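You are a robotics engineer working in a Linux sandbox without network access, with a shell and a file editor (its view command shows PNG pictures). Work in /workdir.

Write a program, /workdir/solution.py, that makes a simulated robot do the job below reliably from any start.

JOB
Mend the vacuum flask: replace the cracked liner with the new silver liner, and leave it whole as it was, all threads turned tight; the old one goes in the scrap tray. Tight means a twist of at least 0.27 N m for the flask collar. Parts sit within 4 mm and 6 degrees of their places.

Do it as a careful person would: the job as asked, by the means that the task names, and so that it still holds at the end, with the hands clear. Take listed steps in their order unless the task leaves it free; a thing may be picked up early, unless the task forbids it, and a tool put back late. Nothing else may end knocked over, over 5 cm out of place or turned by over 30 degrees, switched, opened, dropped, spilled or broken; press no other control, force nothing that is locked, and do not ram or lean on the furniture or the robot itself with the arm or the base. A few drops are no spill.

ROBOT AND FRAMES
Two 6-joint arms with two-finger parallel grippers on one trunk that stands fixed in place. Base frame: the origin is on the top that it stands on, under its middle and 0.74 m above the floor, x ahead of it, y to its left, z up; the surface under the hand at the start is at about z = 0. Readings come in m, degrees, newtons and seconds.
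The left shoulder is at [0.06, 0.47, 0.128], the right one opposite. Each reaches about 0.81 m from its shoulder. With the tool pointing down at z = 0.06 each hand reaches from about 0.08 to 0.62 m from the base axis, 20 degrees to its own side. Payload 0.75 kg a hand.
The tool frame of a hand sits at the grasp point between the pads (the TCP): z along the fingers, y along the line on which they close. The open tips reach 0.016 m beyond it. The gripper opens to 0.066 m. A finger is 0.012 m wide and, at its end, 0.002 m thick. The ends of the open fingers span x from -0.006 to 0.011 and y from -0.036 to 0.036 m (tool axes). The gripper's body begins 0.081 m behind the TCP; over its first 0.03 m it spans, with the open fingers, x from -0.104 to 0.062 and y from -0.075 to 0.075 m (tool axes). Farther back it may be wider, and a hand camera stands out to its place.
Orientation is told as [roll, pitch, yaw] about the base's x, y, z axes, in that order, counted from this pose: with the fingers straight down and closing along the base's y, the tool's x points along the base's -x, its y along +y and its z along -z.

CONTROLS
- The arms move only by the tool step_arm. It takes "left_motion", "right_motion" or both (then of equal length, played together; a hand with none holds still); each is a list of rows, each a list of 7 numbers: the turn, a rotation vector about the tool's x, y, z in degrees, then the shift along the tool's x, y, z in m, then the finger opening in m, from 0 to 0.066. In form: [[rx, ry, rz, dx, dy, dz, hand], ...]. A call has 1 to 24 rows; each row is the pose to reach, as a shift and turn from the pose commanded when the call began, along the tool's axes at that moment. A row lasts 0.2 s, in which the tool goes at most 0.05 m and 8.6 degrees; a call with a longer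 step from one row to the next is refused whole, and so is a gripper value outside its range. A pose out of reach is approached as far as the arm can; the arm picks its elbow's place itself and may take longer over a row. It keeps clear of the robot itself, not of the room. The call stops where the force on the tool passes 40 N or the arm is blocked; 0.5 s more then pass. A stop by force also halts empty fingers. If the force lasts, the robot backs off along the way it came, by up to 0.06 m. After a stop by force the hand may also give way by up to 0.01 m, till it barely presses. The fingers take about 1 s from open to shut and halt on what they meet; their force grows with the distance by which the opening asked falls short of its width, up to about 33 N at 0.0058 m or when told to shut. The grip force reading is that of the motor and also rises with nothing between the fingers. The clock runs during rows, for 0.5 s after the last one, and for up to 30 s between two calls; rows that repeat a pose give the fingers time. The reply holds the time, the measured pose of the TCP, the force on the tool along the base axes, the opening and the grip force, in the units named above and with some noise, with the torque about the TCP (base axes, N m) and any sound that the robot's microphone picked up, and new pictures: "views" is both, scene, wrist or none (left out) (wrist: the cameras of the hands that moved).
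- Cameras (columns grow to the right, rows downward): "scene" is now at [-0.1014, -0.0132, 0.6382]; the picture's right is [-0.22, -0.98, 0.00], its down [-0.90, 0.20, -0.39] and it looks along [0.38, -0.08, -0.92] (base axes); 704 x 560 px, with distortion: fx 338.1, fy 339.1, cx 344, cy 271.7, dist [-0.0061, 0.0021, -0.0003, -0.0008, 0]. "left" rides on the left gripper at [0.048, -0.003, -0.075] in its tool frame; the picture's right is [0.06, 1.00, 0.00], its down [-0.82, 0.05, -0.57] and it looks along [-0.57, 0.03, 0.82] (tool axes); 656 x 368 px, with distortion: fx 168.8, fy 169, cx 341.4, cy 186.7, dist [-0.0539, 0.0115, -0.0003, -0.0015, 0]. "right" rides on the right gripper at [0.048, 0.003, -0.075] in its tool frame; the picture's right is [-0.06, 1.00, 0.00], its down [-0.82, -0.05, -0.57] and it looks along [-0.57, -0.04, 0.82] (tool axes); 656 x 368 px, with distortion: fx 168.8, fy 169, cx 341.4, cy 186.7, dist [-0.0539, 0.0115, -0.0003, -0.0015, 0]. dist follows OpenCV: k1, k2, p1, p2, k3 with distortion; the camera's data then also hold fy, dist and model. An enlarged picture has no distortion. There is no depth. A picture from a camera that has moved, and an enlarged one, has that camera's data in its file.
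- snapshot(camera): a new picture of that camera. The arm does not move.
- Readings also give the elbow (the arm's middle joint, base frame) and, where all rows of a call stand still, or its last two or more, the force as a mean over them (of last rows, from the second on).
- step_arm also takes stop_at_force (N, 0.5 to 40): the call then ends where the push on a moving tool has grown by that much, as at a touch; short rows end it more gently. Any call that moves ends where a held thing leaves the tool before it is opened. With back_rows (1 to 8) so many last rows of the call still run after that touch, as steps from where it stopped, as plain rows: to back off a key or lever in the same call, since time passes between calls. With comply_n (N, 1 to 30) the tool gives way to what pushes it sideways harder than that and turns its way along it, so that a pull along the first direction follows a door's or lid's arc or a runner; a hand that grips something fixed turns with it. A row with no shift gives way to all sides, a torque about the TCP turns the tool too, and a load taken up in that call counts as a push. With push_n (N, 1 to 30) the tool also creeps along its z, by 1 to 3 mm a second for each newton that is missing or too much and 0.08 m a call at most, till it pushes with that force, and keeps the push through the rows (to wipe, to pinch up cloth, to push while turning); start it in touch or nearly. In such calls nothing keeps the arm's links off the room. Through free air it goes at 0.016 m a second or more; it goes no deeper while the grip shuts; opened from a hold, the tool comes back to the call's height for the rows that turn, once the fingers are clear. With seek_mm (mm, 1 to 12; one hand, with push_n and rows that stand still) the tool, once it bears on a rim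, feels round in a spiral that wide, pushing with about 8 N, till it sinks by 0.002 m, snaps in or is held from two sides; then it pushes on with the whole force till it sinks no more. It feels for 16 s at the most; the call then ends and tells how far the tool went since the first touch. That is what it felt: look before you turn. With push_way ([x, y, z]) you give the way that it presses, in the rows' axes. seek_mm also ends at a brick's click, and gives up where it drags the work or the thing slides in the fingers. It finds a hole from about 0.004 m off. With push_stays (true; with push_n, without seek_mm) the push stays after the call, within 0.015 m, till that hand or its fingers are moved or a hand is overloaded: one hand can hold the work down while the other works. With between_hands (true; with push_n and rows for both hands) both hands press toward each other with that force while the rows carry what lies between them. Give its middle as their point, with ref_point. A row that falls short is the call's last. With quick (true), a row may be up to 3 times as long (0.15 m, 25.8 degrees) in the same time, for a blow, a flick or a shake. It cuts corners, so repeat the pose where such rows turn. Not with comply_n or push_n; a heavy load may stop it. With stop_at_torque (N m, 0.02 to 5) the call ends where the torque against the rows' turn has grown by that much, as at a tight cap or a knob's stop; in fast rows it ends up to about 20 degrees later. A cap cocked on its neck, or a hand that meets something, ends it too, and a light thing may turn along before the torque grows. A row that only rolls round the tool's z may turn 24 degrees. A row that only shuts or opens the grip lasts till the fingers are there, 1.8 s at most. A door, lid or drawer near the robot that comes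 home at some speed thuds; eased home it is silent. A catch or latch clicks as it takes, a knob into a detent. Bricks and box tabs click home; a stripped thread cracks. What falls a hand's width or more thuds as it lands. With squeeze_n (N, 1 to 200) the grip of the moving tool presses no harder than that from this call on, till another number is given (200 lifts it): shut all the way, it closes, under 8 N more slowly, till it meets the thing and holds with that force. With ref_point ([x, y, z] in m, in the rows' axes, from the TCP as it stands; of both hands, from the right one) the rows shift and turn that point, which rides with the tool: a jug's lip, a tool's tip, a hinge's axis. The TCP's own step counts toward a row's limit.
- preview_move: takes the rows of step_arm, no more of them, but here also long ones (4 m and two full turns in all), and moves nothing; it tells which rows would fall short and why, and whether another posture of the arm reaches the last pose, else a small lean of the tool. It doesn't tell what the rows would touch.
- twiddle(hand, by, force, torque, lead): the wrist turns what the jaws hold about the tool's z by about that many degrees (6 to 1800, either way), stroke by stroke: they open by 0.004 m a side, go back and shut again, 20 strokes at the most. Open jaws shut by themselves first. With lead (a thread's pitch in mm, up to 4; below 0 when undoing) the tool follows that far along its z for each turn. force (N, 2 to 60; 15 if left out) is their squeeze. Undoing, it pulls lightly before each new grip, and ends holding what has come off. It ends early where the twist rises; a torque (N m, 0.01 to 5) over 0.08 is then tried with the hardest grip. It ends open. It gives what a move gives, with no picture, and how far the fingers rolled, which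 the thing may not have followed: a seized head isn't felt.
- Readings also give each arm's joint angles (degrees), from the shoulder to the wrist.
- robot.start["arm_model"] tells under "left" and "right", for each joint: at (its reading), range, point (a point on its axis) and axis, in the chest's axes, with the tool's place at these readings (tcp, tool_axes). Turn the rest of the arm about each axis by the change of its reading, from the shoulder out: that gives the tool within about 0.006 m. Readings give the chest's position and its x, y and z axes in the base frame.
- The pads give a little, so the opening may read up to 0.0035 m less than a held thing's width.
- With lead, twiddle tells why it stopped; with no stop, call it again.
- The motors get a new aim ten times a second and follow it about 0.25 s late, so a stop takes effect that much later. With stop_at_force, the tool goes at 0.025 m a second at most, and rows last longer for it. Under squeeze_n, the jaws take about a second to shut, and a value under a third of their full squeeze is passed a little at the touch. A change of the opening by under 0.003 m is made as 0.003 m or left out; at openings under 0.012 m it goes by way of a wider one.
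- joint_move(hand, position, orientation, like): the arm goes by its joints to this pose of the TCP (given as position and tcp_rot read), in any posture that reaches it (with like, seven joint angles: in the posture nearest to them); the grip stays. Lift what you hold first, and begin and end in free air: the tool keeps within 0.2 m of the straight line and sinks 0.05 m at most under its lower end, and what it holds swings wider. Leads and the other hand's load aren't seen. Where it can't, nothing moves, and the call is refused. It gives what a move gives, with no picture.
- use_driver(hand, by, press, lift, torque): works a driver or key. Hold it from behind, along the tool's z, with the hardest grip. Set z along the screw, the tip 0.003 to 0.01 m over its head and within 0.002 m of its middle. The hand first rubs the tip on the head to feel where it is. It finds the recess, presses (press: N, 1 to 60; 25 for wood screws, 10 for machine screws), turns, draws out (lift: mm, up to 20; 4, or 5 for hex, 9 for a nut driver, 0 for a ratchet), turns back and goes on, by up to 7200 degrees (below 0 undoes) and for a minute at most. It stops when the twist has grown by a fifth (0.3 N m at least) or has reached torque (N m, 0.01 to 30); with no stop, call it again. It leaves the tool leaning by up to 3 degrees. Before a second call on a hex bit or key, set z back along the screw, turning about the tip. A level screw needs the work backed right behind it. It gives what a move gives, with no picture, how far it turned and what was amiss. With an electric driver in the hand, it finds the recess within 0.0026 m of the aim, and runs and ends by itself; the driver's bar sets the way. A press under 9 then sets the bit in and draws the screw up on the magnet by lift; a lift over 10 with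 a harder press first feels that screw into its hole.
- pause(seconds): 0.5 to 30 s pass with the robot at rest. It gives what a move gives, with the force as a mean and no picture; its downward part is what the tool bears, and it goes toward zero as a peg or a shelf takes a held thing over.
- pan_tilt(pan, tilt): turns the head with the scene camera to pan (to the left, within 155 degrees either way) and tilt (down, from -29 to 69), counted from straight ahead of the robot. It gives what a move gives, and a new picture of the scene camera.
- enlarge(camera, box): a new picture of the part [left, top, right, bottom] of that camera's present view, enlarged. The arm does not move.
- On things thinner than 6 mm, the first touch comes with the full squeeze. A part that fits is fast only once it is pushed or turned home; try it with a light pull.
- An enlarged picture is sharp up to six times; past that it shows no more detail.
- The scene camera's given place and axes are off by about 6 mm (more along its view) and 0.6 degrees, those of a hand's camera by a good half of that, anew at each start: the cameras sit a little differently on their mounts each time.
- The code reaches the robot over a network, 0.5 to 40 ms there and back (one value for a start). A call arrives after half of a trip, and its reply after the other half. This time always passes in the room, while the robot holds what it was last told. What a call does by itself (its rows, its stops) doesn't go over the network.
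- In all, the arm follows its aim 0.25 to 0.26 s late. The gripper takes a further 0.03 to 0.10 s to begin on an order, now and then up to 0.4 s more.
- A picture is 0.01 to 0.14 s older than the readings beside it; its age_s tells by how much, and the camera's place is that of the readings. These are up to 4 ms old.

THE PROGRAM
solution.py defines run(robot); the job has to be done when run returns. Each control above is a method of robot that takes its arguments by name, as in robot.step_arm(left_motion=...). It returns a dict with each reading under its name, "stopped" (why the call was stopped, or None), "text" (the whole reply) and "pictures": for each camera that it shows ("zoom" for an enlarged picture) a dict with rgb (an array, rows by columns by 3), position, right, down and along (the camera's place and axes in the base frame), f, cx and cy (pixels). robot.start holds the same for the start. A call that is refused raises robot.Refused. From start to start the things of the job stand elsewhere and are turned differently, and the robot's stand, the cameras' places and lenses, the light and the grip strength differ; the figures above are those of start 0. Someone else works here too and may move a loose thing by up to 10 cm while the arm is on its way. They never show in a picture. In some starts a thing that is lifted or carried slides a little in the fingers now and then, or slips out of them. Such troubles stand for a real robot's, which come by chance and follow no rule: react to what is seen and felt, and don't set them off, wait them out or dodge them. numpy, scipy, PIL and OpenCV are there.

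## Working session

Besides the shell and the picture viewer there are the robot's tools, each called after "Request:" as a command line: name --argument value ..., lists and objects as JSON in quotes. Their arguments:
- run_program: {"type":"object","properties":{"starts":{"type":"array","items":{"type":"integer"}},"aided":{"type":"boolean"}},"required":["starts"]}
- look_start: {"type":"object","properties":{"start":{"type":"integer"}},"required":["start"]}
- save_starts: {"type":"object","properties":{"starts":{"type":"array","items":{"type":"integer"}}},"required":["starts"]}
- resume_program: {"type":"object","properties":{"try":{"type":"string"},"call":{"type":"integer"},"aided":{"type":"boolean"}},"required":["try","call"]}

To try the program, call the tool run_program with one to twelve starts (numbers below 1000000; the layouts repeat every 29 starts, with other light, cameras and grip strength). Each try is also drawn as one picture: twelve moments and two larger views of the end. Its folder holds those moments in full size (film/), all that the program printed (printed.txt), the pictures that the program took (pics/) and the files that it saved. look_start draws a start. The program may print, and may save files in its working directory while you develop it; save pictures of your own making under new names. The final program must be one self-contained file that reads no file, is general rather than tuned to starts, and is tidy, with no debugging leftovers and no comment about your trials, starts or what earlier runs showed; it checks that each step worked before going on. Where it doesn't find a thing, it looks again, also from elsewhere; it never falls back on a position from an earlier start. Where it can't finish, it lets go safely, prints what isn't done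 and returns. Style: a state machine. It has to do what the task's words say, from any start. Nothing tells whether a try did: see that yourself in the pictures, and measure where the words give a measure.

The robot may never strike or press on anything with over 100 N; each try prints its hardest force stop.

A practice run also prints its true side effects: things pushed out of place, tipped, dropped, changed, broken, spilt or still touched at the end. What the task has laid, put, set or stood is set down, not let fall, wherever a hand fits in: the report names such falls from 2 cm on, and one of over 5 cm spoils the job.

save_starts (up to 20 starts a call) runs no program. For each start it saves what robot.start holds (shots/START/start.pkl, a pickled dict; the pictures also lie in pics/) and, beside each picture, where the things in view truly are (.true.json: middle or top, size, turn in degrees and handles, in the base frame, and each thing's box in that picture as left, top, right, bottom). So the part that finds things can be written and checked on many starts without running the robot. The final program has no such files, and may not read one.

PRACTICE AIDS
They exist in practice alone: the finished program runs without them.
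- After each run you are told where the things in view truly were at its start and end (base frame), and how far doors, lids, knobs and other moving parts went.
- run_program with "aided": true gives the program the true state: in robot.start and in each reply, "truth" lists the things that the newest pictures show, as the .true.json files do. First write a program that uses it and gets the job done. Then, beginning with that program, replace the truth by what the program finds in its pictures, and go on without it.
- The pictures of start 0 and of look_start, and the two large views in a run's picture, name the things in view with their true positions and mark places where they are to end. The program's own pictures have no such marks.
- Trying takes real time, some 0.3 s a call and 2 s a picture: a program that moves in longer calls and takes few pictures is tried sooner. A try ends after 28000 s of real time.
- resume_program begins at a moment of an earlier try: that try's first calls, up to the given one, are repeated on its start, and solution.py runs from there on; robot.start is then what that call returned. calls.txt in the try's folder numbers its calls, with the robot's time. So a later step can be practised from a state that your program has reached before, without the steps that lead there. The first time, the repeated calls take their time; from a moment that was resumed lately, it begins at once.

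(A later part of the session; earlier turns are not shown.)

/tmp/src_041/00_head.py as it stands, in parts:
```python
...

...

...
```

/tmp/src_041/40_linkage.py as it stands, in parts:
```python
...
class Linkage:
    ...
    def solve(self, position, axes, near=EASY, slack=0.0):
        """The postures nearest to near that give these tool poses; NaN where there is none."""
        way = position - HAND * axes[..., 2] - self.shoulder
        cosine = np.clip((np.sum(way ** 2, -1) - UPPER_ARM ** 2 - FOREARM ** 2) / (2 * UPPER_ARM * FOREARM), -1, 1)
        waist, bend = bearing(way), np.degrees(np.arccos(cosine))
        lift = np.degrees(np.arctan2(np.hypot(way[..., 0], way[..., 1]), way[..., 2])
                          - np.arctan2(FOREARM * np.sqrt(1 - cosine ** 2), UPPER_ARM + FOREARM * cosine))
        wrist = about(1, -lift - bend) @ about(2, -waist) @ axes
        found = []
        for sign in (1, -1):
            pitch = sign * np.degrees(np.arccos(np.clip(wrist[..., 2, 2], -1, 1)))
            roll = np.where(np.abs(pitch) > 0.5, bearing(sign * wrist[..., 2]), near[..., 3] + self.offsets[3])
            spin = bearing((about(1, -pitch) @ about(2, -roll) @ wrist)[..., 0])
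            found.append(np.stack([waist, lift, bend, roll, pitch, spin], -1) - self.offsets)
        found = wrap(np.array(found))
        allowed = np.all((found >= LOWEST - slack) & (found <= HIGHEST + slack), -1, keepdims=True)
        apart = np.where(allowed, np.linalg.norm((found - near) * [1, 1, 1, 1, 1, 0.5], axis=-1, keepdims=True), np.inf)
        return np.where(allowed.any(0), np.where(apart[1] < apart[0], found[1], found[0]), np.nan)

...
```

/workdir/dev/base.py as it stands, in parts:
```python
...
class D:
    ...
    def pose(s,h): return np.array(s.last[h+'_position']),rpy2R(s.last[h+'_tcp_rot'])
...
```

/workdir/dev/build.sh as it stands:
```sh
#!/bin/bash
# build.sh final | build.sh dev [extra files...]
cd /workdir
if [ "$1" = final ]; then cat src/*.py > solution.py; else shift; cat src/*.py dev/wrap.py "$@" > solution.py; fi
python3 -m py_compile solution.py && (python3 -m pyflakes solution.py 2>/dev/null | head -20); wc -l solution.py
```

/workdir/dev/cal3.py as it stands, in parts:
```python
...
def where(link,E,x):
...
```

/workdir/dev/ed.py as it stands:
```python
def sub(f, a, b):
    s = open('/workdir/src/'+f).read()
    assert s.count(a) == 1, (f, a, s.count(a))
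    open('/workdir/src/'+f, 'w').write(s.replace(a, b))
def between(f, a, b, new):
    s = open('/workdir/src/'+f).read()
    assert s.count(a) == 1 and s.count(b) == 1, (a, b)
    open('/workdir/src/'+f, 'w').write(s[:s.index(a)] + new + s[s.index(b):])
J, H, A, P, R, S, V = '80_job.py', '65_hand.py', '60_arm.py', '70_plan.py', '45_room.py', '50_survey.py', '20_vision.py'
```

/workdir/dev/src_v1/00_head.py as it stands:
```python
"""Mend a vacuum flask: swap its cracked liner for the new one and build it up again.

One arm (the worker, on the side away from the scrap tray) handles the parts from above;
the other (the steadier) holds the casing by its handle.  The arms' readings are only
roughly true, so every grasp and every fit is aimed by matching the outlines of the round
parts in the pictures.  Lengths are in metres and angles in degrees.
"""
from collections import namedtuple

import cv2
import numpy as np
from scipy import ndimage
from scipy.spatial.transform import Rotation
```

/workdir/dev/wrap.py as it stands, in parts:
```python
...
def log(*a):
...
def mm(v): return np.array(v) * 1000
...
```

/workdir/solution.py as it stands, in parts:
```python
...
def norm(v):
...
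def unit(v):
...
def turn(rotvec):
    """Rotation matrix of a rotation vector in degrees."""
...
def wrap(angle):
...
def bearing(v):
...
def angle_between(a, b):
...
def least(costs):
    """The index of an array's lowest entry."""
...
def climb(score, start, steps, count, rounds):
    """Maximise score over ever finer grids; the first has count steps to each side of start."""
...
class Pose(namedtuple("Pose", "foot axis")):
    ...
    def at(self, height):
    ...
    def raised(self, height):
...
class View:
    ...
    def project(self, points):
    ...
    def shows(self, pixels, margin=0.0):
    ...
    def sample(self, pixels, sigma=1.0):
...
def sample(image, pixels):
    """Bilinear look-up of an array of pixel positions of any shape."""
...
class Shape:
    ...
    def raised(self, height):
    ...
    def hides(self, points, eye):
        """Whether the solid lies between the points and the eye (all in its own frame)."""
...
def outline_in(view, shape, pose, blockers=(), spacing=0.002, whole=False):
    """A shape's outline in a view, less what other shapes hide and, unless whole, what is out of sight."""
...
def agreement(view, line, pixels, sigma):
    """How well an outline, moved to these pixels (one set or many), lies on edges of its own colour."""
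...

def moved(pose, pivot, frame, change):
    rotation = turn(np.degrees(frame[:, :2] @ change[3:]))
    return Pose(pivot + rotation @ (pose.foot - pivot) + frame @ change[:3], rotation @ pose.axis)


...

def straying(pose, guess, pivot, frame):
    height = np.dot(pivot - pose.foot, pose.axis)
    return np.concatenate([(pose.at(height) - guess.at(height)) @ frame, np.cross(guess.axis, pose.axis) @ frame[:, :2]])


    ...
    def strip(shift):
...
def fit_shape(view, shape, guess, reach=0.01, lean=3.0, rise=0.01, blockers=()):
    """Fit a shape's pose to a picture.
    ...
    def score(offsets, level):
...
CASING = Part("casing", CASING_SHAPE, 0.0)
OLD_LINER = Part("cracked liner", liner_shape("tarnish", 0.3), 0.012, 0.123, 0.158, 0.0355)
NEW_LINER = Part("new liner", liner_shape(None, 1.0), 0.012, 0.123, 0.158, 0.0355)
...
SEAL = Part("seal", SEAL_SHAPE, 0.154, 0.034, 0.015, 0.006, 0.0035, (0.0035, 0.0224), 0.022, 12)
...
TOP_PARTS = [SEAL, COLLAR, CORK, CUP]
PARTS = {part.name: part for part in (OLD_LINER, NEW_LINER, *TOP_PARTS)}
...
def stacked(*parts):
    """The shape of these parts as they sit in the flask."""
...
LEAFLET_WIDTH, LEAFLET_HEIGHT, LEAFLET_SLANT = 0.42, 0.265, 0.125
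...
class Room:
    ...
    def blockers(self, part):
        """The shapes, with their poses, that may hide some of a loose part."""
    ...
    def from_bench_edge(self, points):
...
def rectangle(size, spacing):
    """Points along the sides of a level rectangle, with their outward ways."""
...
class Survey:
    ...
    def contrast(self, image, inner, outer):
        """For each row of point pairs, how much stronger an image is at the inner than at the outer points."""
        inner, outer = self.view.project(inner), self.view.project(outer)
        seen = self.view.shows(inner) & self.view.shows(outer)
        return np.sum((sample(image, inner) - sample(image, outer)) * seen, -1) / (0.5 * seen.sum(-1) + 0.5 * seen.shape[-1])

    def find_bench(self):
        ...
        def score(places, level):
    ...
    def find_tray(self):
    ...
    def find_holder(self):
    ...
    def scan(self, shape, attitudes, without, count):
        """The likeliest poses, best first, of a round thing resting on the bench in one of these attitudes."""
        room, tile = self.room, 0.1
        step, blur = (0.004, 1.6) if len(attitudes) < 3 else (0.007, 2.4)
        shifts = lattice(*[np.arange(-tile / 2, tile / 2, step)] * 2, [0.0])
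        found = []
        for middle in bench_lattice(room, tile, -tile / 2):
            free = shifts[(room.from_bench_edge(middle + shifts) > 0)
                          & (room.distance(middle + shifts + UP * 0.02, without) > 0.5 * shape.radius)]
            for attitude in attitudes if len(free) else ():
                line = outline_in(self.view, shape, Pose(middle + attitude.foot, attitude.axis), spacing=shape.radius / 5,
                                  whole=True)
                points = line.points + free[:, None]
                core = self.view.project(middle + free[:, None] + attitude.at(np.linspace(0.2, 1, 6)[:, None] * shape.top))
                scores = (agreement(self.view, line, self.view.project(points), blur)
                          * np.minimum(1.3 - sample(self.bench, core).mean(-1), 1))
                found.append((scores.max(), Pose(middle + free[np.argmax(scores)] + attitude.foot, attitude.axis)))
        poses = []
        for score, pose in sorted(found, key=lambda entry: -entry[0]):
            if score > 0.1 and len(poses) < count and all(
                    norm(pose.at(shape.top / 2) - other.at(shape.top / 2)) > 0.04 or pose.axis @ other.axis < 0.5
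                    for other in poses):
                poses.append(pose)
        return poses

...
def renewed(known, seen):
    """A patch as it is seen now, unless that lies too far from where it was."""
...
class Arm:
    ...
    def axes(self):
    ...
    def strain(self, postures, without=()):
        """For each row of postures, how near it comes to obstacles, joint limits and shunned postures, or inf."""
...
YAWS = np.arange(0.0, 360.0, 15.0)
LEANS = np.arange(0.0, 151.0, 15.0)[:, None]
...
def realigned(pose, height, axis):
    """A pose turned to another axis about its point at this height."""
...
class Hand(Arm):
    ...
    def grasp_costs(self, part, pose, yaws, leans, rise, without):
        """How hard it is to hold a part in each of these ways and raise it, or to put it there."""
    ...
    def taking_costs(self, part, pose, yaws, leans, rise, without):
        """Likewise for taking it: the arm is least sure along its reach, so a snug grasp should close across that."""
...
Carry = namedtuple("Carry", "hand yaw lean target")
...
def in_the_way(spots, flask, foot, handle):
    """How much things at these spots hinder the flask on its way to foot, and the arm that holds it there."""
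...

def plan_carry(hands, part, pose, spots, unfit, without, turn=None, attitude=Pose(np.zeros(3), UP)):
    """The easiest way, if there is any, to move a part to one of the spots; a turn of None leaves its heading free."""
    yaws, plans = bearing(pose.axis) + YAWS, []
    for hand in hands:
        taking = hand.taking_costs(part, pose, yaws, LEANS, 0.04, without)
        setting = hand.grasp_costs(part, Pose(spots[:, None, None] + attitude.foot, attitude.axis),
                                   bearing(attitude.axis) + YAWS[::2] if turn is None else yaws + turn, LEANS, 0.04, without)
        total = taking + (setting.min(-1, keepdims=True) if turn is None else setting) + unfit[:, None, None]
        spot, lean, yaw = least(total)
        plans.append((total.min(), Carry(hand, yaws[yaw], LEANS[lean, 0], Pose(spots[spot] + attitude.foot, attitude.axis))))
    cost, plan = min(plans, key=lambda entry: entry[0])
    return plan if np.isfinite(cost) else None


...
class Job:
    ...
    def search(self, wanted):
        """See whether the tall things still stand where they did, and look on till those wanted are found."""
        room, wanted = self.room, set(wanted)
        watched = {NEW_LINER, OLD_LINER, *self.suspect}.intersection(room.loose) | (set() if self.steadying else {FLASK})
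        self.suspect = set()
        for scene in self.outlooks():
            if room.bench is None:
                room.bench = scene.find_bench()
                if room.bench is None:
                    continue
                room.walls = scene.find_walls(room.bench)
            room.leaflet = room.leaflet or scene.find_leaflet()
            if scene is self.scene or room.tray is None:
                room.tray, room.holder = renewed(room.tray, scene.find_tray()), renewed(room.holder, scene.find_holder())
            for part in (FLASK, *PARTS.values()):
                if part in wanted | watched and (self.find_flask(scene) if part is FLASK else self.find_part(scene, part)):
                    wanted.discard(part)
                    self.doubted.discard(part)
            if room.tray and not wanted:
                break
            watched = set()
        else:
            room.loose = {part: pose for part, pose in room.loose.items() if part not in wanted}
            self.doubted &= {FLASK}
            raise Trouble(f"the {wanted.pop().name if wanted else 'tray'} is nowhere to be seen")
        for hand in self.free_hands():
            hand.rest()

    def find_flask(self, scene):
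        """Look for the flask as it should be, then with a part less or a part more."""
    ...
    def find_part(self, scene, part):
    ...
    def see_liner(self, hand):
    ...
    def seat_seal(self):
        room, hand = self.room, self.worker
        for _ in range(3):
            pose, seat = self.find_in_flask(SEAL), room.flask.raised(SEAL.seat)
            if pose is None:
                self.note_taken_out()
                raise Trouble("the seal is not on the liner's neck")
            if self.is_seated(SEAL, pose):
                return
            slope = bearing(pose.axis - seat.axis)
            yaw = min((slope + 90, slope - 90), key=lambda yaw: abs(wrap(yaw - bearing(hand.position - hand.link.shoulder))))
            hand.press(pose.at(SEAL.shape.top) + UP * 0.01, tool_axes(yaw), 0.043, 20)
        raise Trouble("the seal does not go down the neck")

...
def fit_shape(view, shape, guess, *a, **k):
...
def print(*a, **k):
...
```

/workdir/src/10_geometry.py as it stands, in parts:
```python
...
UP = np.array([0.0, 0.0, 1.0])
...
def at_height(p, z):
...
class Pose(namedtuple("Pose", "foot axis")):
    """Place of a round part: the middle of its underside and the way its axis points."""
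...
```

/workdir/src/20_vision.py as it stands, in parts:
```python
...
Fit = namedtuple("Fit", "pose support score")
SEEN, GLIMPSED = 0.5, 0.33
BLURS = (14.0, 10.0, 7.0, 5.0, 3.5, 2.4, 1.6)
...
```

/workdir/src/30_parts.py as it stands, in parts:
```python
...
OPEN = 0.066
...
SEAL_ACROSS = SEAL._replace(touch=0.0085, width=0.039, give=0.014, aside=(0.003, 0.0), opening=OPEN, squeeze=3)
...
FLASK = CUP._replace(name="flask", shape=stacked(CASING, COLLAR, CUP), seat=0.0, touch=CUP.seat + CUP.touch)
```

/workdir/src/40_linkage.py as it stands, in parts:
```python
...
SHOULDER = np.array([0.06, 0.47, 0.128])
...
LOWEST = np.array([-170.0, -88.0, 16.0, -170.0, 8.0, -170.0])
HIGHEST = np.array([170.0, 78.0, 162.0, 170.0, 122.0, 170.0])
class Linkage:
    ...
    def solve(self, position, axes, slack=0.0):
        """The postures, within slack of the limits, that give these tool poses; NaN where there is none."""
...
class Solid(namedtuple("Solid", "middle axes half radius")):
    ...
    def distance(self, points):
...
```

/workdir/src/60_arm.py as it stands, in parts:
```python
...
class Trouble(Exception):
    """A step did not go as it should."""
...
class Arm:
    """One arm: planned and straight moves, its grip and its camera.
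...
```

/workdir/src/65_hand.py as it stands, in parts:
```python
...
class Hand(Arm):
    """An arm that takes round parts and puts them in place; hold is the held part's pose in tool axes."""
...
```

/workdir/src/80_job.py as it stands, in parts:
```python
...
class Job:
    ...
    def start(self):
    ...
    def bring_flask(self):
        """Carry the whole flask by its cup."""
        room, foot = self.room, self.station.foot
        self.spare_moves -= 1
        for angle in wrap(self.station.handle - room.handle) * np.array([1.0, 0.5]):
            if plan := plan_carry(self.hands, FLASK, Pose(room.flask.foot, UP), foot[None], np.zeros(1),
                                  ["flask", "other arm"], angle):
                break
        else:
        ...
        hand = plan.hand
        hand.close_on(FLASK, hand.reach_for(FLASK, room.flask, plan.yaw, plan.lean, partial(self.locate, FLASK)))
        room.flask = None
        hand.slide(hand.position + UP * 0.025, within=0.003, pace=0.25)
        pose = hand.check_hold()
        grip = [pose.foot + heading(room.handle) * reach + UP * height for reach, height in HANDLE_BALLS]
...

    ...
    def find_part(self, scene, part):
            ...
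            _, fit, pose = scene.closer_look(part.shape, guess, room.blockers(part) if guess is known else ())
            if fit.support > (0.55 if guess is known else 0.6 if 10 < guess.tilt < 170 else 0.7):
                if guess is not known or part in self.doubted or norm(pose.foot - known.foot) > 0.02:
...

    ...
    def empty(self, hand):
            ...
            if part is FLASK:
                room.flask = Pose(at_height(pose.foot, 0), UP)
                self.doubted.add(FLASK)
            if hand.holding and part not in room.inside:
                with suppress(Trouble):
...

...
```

```bash
cd /workdir && cat > /tmp/e2.py <<'EOF'
exec(open('/workdir/dev/ed.py').read())
sub(J,"fit.support > (0.55 if guess is known else 0.6 if 10 < guess.tilt < 170 else 0.7)","fit.support > (SEEN if guess is known else FOUND)")
sub(V,"SEEN, GLIMPSED = 0.5, 0.33","# The support that counts as a find, as a sight of a thing where it is expected, and as a glimpse of one that is held.\nFOUND, SEEN, GLIMPSED = 0.6, 0.5, 0.33")
sub(J,"""        room.flask = None
        hand.slide""","""        room.flask = None
        self.doubted.add(FLASK)
        hand.slide""")
sub(J,"""                room.flask = Pose(at_height(pose.foot, 0), UP)
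                self.doubted.add(FLASK)
""","""                room.flask = Pose(at_height(pose.foot, 0), UP)
""")
EOF
python3 /tmp/e2.py; awk 'length>120 {print FILENAME":"FNR": "$0}' src/*.py
```

```text
src/20_vision.py:321:     return np.concatenate([(pose.at(height) - guess.at(height)) @ frame, np.cross(guess.axis, pose.axis) @ frame[:, :2]])
src/40_linkage.py:50:         return np.where(np.all((found >= LOWEST - slack) & (found <= HIGHEST + slack), -1, keepdims=True), found, np.nan)
src/45_room.py:32:     return np.array([[*(pose.at(height) + way), radius / 2] for height in (radius / 2, shape.top - radius / 2) for way in ring])
src/50_survey.py:68:         return np.sum((sample(image, inner) - sample(image, outer)) * seen, -1) / (0.5 * seen.sum(-1) + 0.5 * seen.shape[-1])
src/50_survey.py:79:             return np.mean(sample(green, inner) * np.minimum(change / 0.2, 1) * self.view.shows(inner) * self.view.shows(outer), -1)
src/50_survey.py:95:             beyond_robot = np.dot(foot, way) > 0.25 and np.max(np.array([SHOULDER, SHOULDER * [1, -1, 1]]) @ way) < foot @ way
src/50_survey.py:106:             return score(places, level) * (room.from_bench_edge(spots) > 0) * (room.distance(spots + UP * 0.01, [name, *room.loose]) > 0.03)
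src/50_survey.py:109:         place, quality = climb(kept_on, room.bench.middle * [1, 1, 0], steps, (*(reach / steps[:2]).astype(int), turns), 5)
src/50_survey.py:117:         points, outward = (p @ np.array([[1, 0, 0], unit(rise), [0, 0, 0]]) for p in rectangle((LEAFLET_WIDTH, norm(rise)), 0.035))
src/50_survey.py:156:                 line = outline_in(self.view, shape, Pose(middle + attitude.foot, attitude.axis), spacing=shape.radius / 5,
src/50_survey.py:159:                 core = self.view.project(middle + free[:, None] + attitude.at(np.linspace(0.2, 1, 6)[:, None] * shape.top))
src/50_survey.py:179:         """Fit a thing that rests on the bench in an enlarged view; gives the view, the fit, and its pose on the bench."""
src/50_survey.py:232:         seen &= ~shape.hides((points.reshape(-1, 3) - place.foot) @ frame, (view.origin - place.foot) @ frame).reshape(seen.shape)
src/60_arm.py:222:                 bump = np.exp(-((np.arange(len(best) - 2) - chance.uniform(-1, len(best) - 2)) / chance.uniform(0.6, 3)) ** 2)
src/60_arm.py:294:             postures.append(self.link.solve(start + (position - start) * share, turn(rotation * share) @ frame, slack=4))
src/65_hand.py:58:         return self.grasp_costs(part, pose, yaws, leans, rise, without) + (0.015 * along_reach / (part.opening - part.width)) ** 2
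src/65_hand.py:120:         unmoved = norm(fit.pose.at(part.touch) - guess.at(part.touch)) < 0.003 and angle_between(fit.pose.axis, guess.axis) < 4
src/65_hand.py:123:             swung = [realigned(guess, part.touch, turn(self.axes[:, 1] * angle) @ guess.axis) for angle in range(-24, 25, 12)]
src/65_hand.py:182:         """Press the fingertips down on a point till it pushes back with this force or snaps home; tells if it snapped."""
src/70_plan.py:53:     costs += worker.strain(np.concatenate([postures, rolled], 1), without) + np.linalg.norm(feet - room.flask.foot, axis=1)
src/70_plan.py:79:                                    bearing(attitude.axis) + YAWS[::2] if turn is None else yaws + turn, LEANS, 0.04, without)
src/70_plan.py:82:         plans.append((total.min(), Carry(hand, yaws[yaw], LEANS[lean, 0], Pose(spots[spot] + attitude.foot, attitude.axis))))
src/70_plan.py:115:         chosen.append(np.argmin(3 * costs - np.minimum(apart, 90) / 100 + 0.001 * np.linalg.norm(wrists - wrists[chosen[-1]], axis=1)))
src/80_job.py:259:         target, depth = (self.see_liner(hand) if part is SEAL else room.flask).raised(part.seat + rest), part.depth - rest
src/80_job.py:351:         watched = {NEW_LINER, OLD_LINER, *self.suspect}.intersection(room.loose) | (set() if self.steadying else {FLASK})
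src/80_job.py:361:                 room.tray, room.holder = renewed(room.tray, scene.find_tray()), renewed(room.holder, scene.find_holder())
src/80_job.py:363:                 if part in wanted | watched and (self.find_flask(scene) if part is FLASK else self.find_part(scene, part)):
src/80_job.py:379:         for shape in [stacked(CASING, *TOP_PARTS[:n]) for n in (count, count - 1, count + 1) if 0 <= n <= len(TOP_PARTS)]:
src/80_job.py:467:             fit = fit_shape(view, part.shape, guess, reach, 5.0 if lodged or guess.tilt > 10 else 1.5, 0.003 + reach / 3,
src/80_job.py:515:         unfit += in_the_way(spots, room.flask.foot, station.foot, station.handle) + np.linalg.norm(spots - station.foot, axis=1)
src/80_job.py:630:             yaw = min((slope + 90, slope - 90), key=lambda yaw: abs(wrap(yaw - bearing(hand.position - hand.link.shoulder))))
```

```bash
cd /workdir && cat > /tmp/e3.py <<'EOF'
exec(open('/workdir/dev/ed.py').read())
L='40_linkage.py'
sub(V,"""    return np.concatenate([(pose.at(height) - guess.at(height)) @ frame, np.cross(guess.axis, pose.axis) @ frame[:, :2]])
""","""    shift, tilt = pose.at(height) - guess.at(height), np.cross(guess.axis, pose.axis)
    return np.concatenate([shift @ frame, tilt @ frame[:, :2]])
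""")
sub(V,"""def straying(pose, guess, pivot, frame):
""",'''def straying(pose, guess, pivot, frame):
    """The change, as moved takes it, that leads from the guess to a pose."""
''')
sub(V,"""def moved(pose, pivot, frame, change):
""",'''def moved(pose, pivot, frame, change):
    """A pose shifted along the frame's axes and tilted about its x and y through pivot."""
''')
sub(L,"""        return np.where(np.all((found >= LOWEST - slack) & (found <= HIGHEST + slack), -1, keepdims=True), found, np.nan)
""","""        allowed = np.all((found >= LOWEST - slack) & (found <= HIGHEST + slack), -1, keepdims=True)
        return np.where(allowed, found, np.nan)
""")
sub(R,"""    return np.array([[*(pose.at(height) + way), radius / 2] for height in (radius / 2, shape.top - radius / 2) for way in ring])
""","""    return np.array([[*(pose.at(height) + way), radius / 2]
                     for height in (radius / 2, shape.top - radius / 2) for way in ring])
""")
sub(S,"""        return np.sum((sample(image, inner) - sample(image, outer)) * seen, -1) / (0.5 * seen.sum(-1) + 0.5 * seen.shape[-1])
""","""        steps = (sample(image, inner) - sample(image, outer)) * seen
        return 2 * steps.sum(-1) / (seen.sum(-1) + seen.shape[-1])
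""")
sub(S,"""            return np.mean(sample(green, inner) * np.minimum(change / 0.2, 1) * self.view.shows(inner) * self.view.shows(outer), -1)
""","""            seen = self.view.shows(inner) & self.view.shows(outer)
            return np.mean(sample(green, inner) * np.minimum(change / 0.2, 1) * seen, -1)
""")
sub(S,"""            beyond_robot = np.dot(foot, way) > 0.25 and np.max(np.array([SHOULDER, SHOULDER * [1, -1, 1]]) @ way) < foot @ way
""","""            beyond_robot = foot @ way > max(0.25, SHOULDER @ way, SHOULDER * [1, -1, 1] @ way)
""")
sub(S,"""            return score(places, level) * (room.from_bench_edge(spots) > 0) * (room.distance(spots + UP * 0.01, [name, *room.loose]) > 0.03)
""","""            free = room.distance(spots + UP * 0.01, [name, *room.loose]) > 0.03
            return score(places, level) * (room.from_bench_edge(spots) > 0) * free
""")
sub(S,"""        place, quality = climb(kept_on, room.bench.middle * [1, 1, 0], steps, (*(reach / steps[:2]).astype(int), turns), 5)
""","""        count = (*(reach / steps[:2]).astype(int), turns)
        place, quality = climb(kept_on, room.bench.middle * [1, 1, 0], steps, count, 5)
""")
sub(S,"""        points, outward = (p @ np.array([[1, 0, 0], unit(rise), [0, 0, 0]]) for p in rectangle((LEAFLET_WIDTH, norm(rise)), 0.035))
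""","""        slanted = np.array([[1, 0, 0], unit(rise), [0, 0, 0]])
        points, outward = (p @ slanted for p in rectangle((LEAFLET_WIDTH, norm(rise)), 0.035))
""")
between(S,"""                line = outline_in(self.view, shape, Pose(middle + attitude.foot""","""                scores = (agreement(self.view, line""","""                pose = Pose(middle + attitude.foot, attitude.axis)
                line = outline_in(self.view, shape, pose, spacing=shape.radius / 5, whole=True)
                points = line.points + free[:, None]
                core = self.view.project(free[:, None] + pose.at(np.linspace(0.2, 1, 6)[:, None] * shape.top))
""")
sub(S,"Pose(middle + free[np.argmax(scores)] + attitude.foot, attitude.axis)","Pose(pose.foot + free[np.argmax(scores)], pose.axis)")
sub(S,"Fit a thing that rests on the bench in an enlarged view; gives the view, the fit, and its pose on the bench.","Fit a thing on the bench in an enlarged view; gives the view, the fit, and the pose in which it rests.")
sub(S,"""        seen &= ~shape.hides((points.reshape(-1, 3) - place.foot) @ frame, (view.origin - place.foot) @ frame).reshape(seen.shape)
""","""        hidden = shape.hides((points.reshape(-1, 3) - place.foot) @ frame, (view.origin - place.foot) @ frame)
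        seen &= ~hidden.reshape(seen.shape)
""")
sub(A,"""                bump = np.exp(-((np.arange(len(best) - 2) - chance.uniform(-1, len(best) - 2)) / chance.uniform(0.6, 3)) ** 2)
""","""                middle, width = chance.uniform(-1, len(best) - 2), chance.uniform(0.6, 3)
                bump = np.exp(-((np.arange(len(best) - 2) - middle) / width) ** 2)
""")
sub(A,"""            postures.append(self.link.solve(start + (position - start) * share, turn(rotation * share) @ frame, slack=4))
""","""            pose = start + (position - start) * share, turn(rotation * share) @ frame
            postures.append(self.link.solve(*pose, slack=4))
""")
sub(H,"""        return self.grasp_costs(part, pose, yaws, leans, rise, without) + (0.015 * along_reach / (part.opening - part.width)) ** 2
""","""        snugness = (0.015 * along_reach / (part.opening - part.width)) ** 2
        return self.grasp_costs(part, pose, yaws, leans, rise, without) + snugness
""")
sub(H,"""        unmoved = norm(fit.pose.at(part.touch) - guess.at(part.touch)) < 0.003 and angle_between(fit.pose.axis, guess.axis) < 4
""","""        unmoved = (norm(fit.pose.at(part.touch) - guess.at(part.touch)) < 0.003
                   and angle_between(fit.pose.axis, guess.axis) < 4)
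""")
sub(H,"""            swung = [realigned(guess, part.touch, turn(self.axes[:, 1] * angle) @ guess.axis) for angle in range(-24, 25, 12)]
""","""            swung = [realigned(guess, part.touch, turn(self.axes[:, 1] * angle) @ guess.axis)
                     for angle in range(-24, 25, 12)]
""")
sub(H,"Press the fingertips down on a point till it pushes back with this force or snaps home; tells if it snapped.","Press the fingertips on a point till it pushes back with this force or snaps home; tells if it snapped.")
sub(P,"""    costs += worker.strain(np.concatenate([postures, rolled], 1), without) + np.linalg.norm(feet - room.flask.foot, axis=1)
""","""    costs += worker.strain(np.concatenate([postures, rolled], 1), without)
    costs += np.linalg.norm(feet - room.flask.foot, axis=1)
""")
between(P,"""    yaws, plans = bearing(pose.axis) + YAWS, []""","""    cost, plan = min(plans""","""    yaws, feet, plans = bearing(pose.axis) + YAWS, spots + attitude.foot, []
    end_yaws = bearing(attitude.axis) + YAWS[::2] if angle is None else yaws + angle
    for hand in hands:
        taking = hand.taking_costs(part, pose, yaws, LEANS, 0.04, without)
        setting = hand.grasp_costs(part, Pose(feet[:, None, None], attitude.axis), end_yaws, LEANS, 0.04, without)
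        total = taking + (setting.min(-1, keepdims=True) if angle is None else setting) + unfit[:, None, None]
        spot, lean, yaw = least(total)
        plans.append((total.min(), Carry(hand, yaws[yaw], LEANS[lean, 0], Pose(feet[spot], attitude.axis))))
""")
sub(P,"without, turn=None, attitude","without, angle=None, attitude")
sub(P,"The easiest way, if there is any, to move a part to one of the spots; a turn of None leaves its heading free.","The easiest way, if there is any, to move a part to one of the spots, turning it by angle if that is given.")
sub(P,"""        chosen.append(np.argmin(3 * costs - np.minimum(apart, 90) / 100 + 0.001 * np.linalg.norm(wrists - wrists[chosen[-1]], axis=1)))
""","""        detour = np.linalg.norm(wrists - wrists[chosen[-1]], axis=1)
        chosen.append(np.argmin(3 * costs - np.minimum(apart, 90) / 100 + 0.001 * detour))
""")
sub(J,"""        target, depth = (self.see_liner(hand) if part is SEAL else room.flask).raised(part.seat + rest), part.depth - rest
""","""        base = self.see_liner(hand) if part is SEAL else room.flask
        target, depth = base.raised(part.seat + rest), part.depth - rest
""")
sub(J,"""        watched = {NEW_LINER, OLD_LINER, *self.suspect}.intersection(room.loose) | (set() if self.steadying else {FLASK})
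""","""        watched = {NEW_LINER, OLD_LINER, *self.suspect}.intersection(room.loose)
        if not self.steadying:
            watched.add(FLASK)
""")
sub(J,"""                room.tray, room.holder = renewed(room.tray, scene.find_tray()), renewed(room.holder, scene.find_holder())
""","""                tray, holder = scene.find_tray(), scene.find_holder()
                room.tray, room.holder = renewed(room.tray, tray), renewed(room.holder, holder)
""")
sub(J,"""            for part in (FLASK, *PARTS.values()):
                if part in wanted | watched and (self.find_flask(scene) if part is FLASK else self.find_part(scene, part)):
""","""            for part in [part for part in (FLASK, *PARTS.values()) if part in wanted | watched]:
                if self.find_flask(scene) if part is FLASK else self.find_part(scene, part):
""")
sub(J,"""        for shape in [stacked(CASING, *TOP_PARTS[:n]) for n in (count, count - 1, count + 1) if 0 <= n <= len(TOP_PARTS)]:
""","""        shapes = [stacked(CASING, *TOP_PARTS[:n]) for n in (count, count - 1, count + 1) if 0 <= n <= len(TOP_PARTS)]
        for shape in shapes:
""")
sub(J,"""            fit = fit_shape(view, part.shape, guess, reach, 5.0 if lodged or guess.tilt > 10 else 1.5, 0.003 + reach / 3,
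                            room.blockers(part))
""","""            lean = 5.0 if lodged or guess.tilt > 10 else 1.5
            fit = fit_shape(view, part.shape, guess, reach, lean, 0.003 + reach / 3, room.blockers(part))
""")
sub(J,"""        unfit += in_the_way(spots, room.flask.foot, station.foot, station.handle) + np.linalg.norm(spots - station.foot, axis=1)
""","""        unfit += in_the_way(spots, room.flask.foot, station.foot, station.handle)
        unfit += np.linalg.norm(spots - station.foot, axis=1)
""")
sub(J,"""            slope = bearing(pose.axis - seat.axis)
            yaw = min((slope + 90, slope - 90), key=lambda yaw: abs(wrap(yaw - bearing(hand.position - hand.link.shoulder))))
""","""            slope, outward = bearing(pose.axis - seat.axis), bearing(hand.position - hand.link.shoulder)
            yaw = min((slope + 90, slope - 90), key=lambda yaw: abs(wrap(yaw - outward)))
""")
EOF
python3 /tmp/e3.py; awk 'length>120 {print FILENAME":"FNR": "$0}' src/*.py; python3 dev/unused.py; dev/build.sh final; python3 - <<'EOF'
import re
s=open('/workdir/solution.py').read()
print(len(re.findall(r'\n\n\n\n',s)))
for i,l in enumerate(s.split('\n')):
    if re.search(r'^\s*#',l) and '-----' not in l: print(i+1,l.strip())
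EOF
```

```text
never loaded: ['_', 'bring_flask', 'check', 'fasten', 'give_up', 'inspect', 'make_handy', 'put_on', 'recover', 'steady', 'survey', 'take_off']
score {'level'}
long lines 0 120
2450 solution.py
1
22 # Geometry
123 # Pictures and the outlines of round parts
126 # Ranges of log(red / green) and of log(blue / green), and the least brightness.
337 # The support that counts as a find, as a sight of a thing where it is expected, and as a glimpse of one that is held.
507 # Outline of a fingertip as the hand camera sees it: tool axes, y counted from the pad's face.
540 # The flask's parts
563 # seat: height of the part's underside in the flask; depth: how far it has to rise to come clear of that;
564 # touch: height over its underside at which the pads hold it; width: the fingers' gap on it, within give;
565 # aside: where its axis lies in tool x and y; opening: the gap on the way round it; squeeze in newtons.
575 # The soft seal stays round only if it is held by its wall.  On the neck no finger fits inside it: there
576 # it is taken across, so lightly that it does not pinch the neck, and it flattens as it comes off.
596 # The arms' linkage and what it can run into
604 # A posture is (waist, lift, bend, roll, pitch, spin).  These limits lie a little inside the real ones,
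605 # and they keep the wrist bent, since a straight wrist cannot be steered by tool poses.
659 # Balls as rows of x, y, z (tool axes) and radius; a finger's y counts from the face of its pad.
683 # A rectangle on the bench: its middle and the bearing of its length.
786 # Finding things in a wide picture of the bench
1027 # Driving the robot
1122 # ---- readings
1173 # ---- planning
1255 # ---- moving
1358 # With so little push it is only the joints' play that holds the tool back.
1406 # ---- seeing
1429 # Handling the parts
1503 # ---- taking
1549 # It may have swung about the line on which the fingers close.
1558 # ---- putting
1626 # Laying out the work
1629 # Where the flask stands while it is worked on, and the bearing of its handle there.
1632 # Skews and leans at which to take the handle, the straight ones first.
1689 # The handle never ends up just as planned, so the bearings to either side count too.
1753 # The job
1780 # Wrist torque readings; the joint's own friction makes up about 0.1 N m of them.
1790 # Things that have to be found anew, those that may have been moved, and doubt of what is in the flask.
1792 # How often each step has gone wrong, and the state of the last one if that was not its first time.
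1858 # ---- states
1915 # If it is hemmed in, a neighbour has to go first.
2006 # The collar comes down on the top of its thread; the seal is let go once it is round the neck.
2018 # It has caught on the neck where it stands highest, or else by the fingers: aim farther that way.
2058 # A part that has left the fingers may have fallen into its place.
2078 # ---- finding things on the bench
2157 # ---- seeing things with a hand's camera
2166 # From straight above the bare casing shows little but its rim.
2204 # The empty casing's own rims go some way to pass for a liner.
2229 # Seen from the side, a part tells little of its distance; the bench does.
2241 # ---- moving things
2292 # For so shallow a grip the bench is a surer gauge than the picture.
2347 # ---- the seal, the collar and the cup
2352 # The gripper may take the seal's flattening for a loss and stop.
2368 # It sinks a little in the fingers as it flattens.
2415 # At the end of its thread it may catch, and must not be wrenched.
2431 # It binds high on the thread, so it has started askew.
```

```bash
cd /workdir && python3 - <<'EOF'
import glob
for f in sorted(glob.glob('src/*.py')):
    s=open(f).read()
    print(f, repr(s[:12]), repr(s[-30:]))
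EOF
cat dev/slip.py; cat dev/slips.py; python3 dev/slips.py 050
```

```text
src/00_head.py '"""Mend a va' 'al.transform import Rotation\n\n'
src/10_geometry.py '\n# ---------' ' angle_between(self.axis, UP)\n'
src/20_vision.py '\n# ---------' 's, key=lambda fit: fit.score)\n'
src/25_fingers.py '\n\n# Outline ' '.001, 0.002], (9, 8, 6), 5)\n\n\n'
src/30_parts.py '\n\n# --------' ', touch=CUP.seat + CUP.touch)\n'
src/40_linkage.py '\n\n# --------' '.maximum(flat, d[..., 2]), 0)\n'
src/45_room.py '\n\n# A rectan' '        return inward.min(-1)\n'
src/50_survey.py '\n\n# --------' 'cores)]), float(scores.max())\n'
src/60_arm.py '\n\n# --------' '       return clearness > 0.1\n'
src/65_hand.py '\n\n# --------' '(OPEN)\n        return snapped\n'
src/70_plan.py '\n\n# --------' 'positions[able], axes[able]))\n'
src/80_job.py '\n\n# --------' '  Job(robot).run(State.START)\n'
# simulated slips (dev only): SLIP_P = chance per (part, phase); SLIP_ONLY limits the parts
SLIP_P, SLIP_ONLY, SLIP_H = 0.35, None, (0.02, 0.06)
_SL = {"done": set(), "rng": None, "z": {}}
_close = Hand.close_on
def _cl(self, part, pose):
    _close(self, part, pose)
    if _SL["rng"] is None:
        _SL["rng"] = np.random.default_rng(int(abs(sum(self.rig.robot.start["left_joint angles"]) + 7 * sum(self.rig.robot.start["right_joint angles"])) * 1000))
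    key = (part.name, OLD_LINER in self.room.inside and part is not OLD_LINER)
    if key not in _SL["done"]:
        _SL["done"].add(key)
        if _SL["rng"].random() < SLIP_P and (SLIP_ONLY is None or key in SLIP_ONLY):
            _SL["z"][part.name] = self.read_pose[0][2] + _SL["rng"].uniform(*SLIP_H) * (0.6 if part is FLASK else 1)
Hand.close_on = _cl
_send = Arm.send
def _sd(self, aims, **options):
    z = _SL["z"].get(self.part.name) if self.part else None
    if z is not None and self.holding:
        high = np.flatnonzero(self.drive.chain(aims)[2][:, 2] - self.drive.chain(self.aim)[2][2] + self.read_pose[0][2] > z)
        if len(high):
            del _SL["z"][self.part.name]
            _send(self, aims[:high[0] + 1], **options)
            log("!! SIMULATED SLIP", self.part.name, mm(self.position))
            self.opening = min(self.gap + (0.016 if self.part is SEAL_ACROSS else 0.005), OPEN)
            _send(self, self.aim[None])
            self.opening = 0.0
            with suppress(Trouble): _send(self, self.aim[None])
            raise Trouble("SIM the held thing left the tool")
    return _send(self, aims, **options)
Arm.send = _sd
import re,glob,sys
for f in sorted(glob.glob('/workdir/runs/0[5-9]*/log.txt')):
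    if f.split('/')[-2][:3]<sys.argv[1]: continue
    L=open(f).read().split('\n'); part=''; sim=-99; prev=None
    for l in L:
        m=re.match(r'\[(\d+)',l)
        if not m: continue
        n=int(m[1])
        if 'SIMULATED' in l: sim=n
        if 'check_hold' in l: part=re.search(r'check_hold (.*) touch',l)[1]
        g=re.search(r'(\d+)r p=\[\s*(\S+)\s+(\S+)\s+(\S+?)\s*\].*gap=([\d.]+)/(\d+)',l)
        if g:
            if 'left the tool' in l and n-sim>12: print(f.split('/')[-2],n,part,'|',' '.join(prev.groups()[1:]),'->',' '.join(g.groups()[1:]),re.search(r'row \d+',l)[0],'of',g[1])
            prev=g
050_start2 295 collar | 62. -130.6 165.9 51.8 3 -> 61.8 -130.4 169.5 49.9 4 row 5 of 5
050_start5 534 collar | 180.4 -99. 191.8 48.0 30 -> 179.8 -102.4 196.7 0.0 25 row 13 of 23
050_start7 634 collar | 204.4 -121.5 189.5 47.9 26 -> 202.9 -123.8 192.7 0.0 21 row 15 of 23
050_start8 717 collar | 79.7 -133.4 192.9 48.0 29 -> 71.3 -129.3 195.7 0.0 23 row 22 of 24
050_start9 972 collar | 148.1 -116.8 190.6 47.9 33 -> 136.5 -107. 195.1 0.0 26 row 24 of 24
051_start13 47 flask | 164.6 -2.1 224.1 57.1 33 -> 202.3 114.6 237.7 0.0 24 row 17 of 20
051_start14 324 seal | 145. 133.8 248.7 35.6 33 -> 145. 133.8 262.2 0.0 25 row 4 of 4
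051_start19 242 collar | 155.8 -112.9 208.8 47.7 3 -> 156.5 -111.7 214. 28.1 0 row 4 of 4
052_start29 434 new liner | -5.8 -335.2 180.9 34.8 33 -> -32.4 -269. 253. 0.0 24 row 6 of 13
052_start32 283 collar | 93.2 -136.1 166.1 52.5 4 -> 93.5 -136.3 169.6 50.2 3 row 5 of 5
053_start34 216 collar | 329.3 -333.8 306.9 48.8 33 -> 348.8 -399.6 184.4 0.0 19 row 9 of 15
053_start38 442 seal | 463.6 -463.4 42.1 6.7 11 -> 461.2 -463.3 149.4 0.0 23 row 6 of 17
053_start45 53 new liner | 326.6 -501.3 47.6 35.2 33 -> 340.1 -503.1 163.9 0.0 24 row 6 of 18
054_start48 279 collar | 166.1 -143.4 166.2 52.0 3 -> 166.3 -142.8 172.4 50.5 3 row 5 of 5
054_start48 288 collar | 165.4 -141.6 206.4 47.6 3 -> 166.2 -142.6 216.4 32.4 0 row 5 of 5
054_start48 289 collar | 166.2 -142.6 216.4 32.4 0 -> 165.9 -142.5 216.4 23.4 0 row 1 of 4
054_start60 360 collar | 325.1 -356. 300.2 46.2 33 -> 358.8 -475.3 142.5 0.0 22 row 13 of 17
054_start64 275 cork | 159.9 -110.2 197.2 48.2 32 -> 155.1 -110.8 198. 0.0 24 row 17 of 21
054_start65 231 cork | 210.4 -118.5 195.1 47.9 32 -> 219.3 -122. 202.5 0.0 25 row 17 of 22
054_start65 325 collar | 199.1 -124.8 208.9 49.7 4 -> 198.5 -124.4 211.6 35.6 0 row 4 of 4
057_start60 427 collar | 76.7 -144.5 165.1 52.0 4 -> 76.7 -145.1 169.3 49.5 9 row 5 of 5
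057_start60 629 seal | 463.4 -424.1 39.4 6.9 24 -> 435.7 -429.3 144.9 0.0 20 row 6 of 17
057_start68 397 collar | 114.9 -102. 183.4 49.8 3 -> 115.1 -102.6 191.4 35.0 5 row 5 of 5
058_start91 301 seal | 344.6 -395. 243.3 29.3 13 -> 357.1 -482.8 147.6 1.7 0 row 9 of 15
058_start97 478 seal | 263.5 -225.7 243. 6.2 14 -> 188.8 -109. 241. 0.0 26 row 9 of 14
```

```bash
cd /workdir && python3 - <<'EOF'
import glob
for f in sorted(glob.glob('src/*.py')):
    s=open(f).read().strip('\n')+'\n'
    if f.endswith('25_fingers.py'):
        s='# '+'-'*86+"\n# The fingers in their own camera's picture\n# "+'-'*86+'\n\n'+s
    if not f.endswith('00_head.py'): s='\n\n'+s
    open(f,'w').write(s)
EOF
cat > dev/slip2.py <<'EOF'
# simulated slips in mid-carry (dev only)
SLIP_P = 0.13
_SL = {"done": set(), "rng": None, "armed": set()}
_close = Hand.close_on
def _cl(self, part, pose):
    _close(self, part, pose)
    if _SL["rng"] is None:
        _SL["rng"] = np.random.default_rng(int(abs(sum(self.rig.robot.start["left_joint angles"]) + 7 * sum(self.rig.robot.start["right_joint angles"])) * 1000) + 5)
    key = (part.name, OLD_LINER in self.room.inside and part is not OLD_LINER)
    if key not in _SL["done"]:
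        _SL["done"].add(key)
        if _SL["rng"].random() < SLIP_P:
            _SL["armed"].add(part.name)
Hand.close_on = _cl
_follow, _send = Hand.approach, Arm.send
def _ap(self, *a, **k):
    self._carrying = True
    try: return _follow(self, *a, **k)
    finally: self._carrying = False
Hand.approach = _ap
def _sd(self, aims, **options):
    if self.part and self.part.name in _SL["armed"] and self.holding and getattr(self, "_carrying", False) and len(aims) >= 8:
        _SL["armed"].discard(self.part.name)
        _send(self, aims[:int(_SL["rng"].integers(3, len(aims) - 2))], **options)
        log("!! SIMULATED SLIP", self.part.name, mm(self.position))
        self.opening = min(self.gap + (0.016 if self.part is SEAL_ACROSS else 0.005), OPEN)
        _send(self, self.aim[None])
        self.opening = 0.0
        with suppress(Trouble): _send(self, self.aim[None])
        raise Trouble("SIM the held thing left the tool")
    return _send(self, aims, **options)
Arm.send = _sd
EOF
dev/build.sh dev dev/slip2.py
```

```text
2607 solution.py
```

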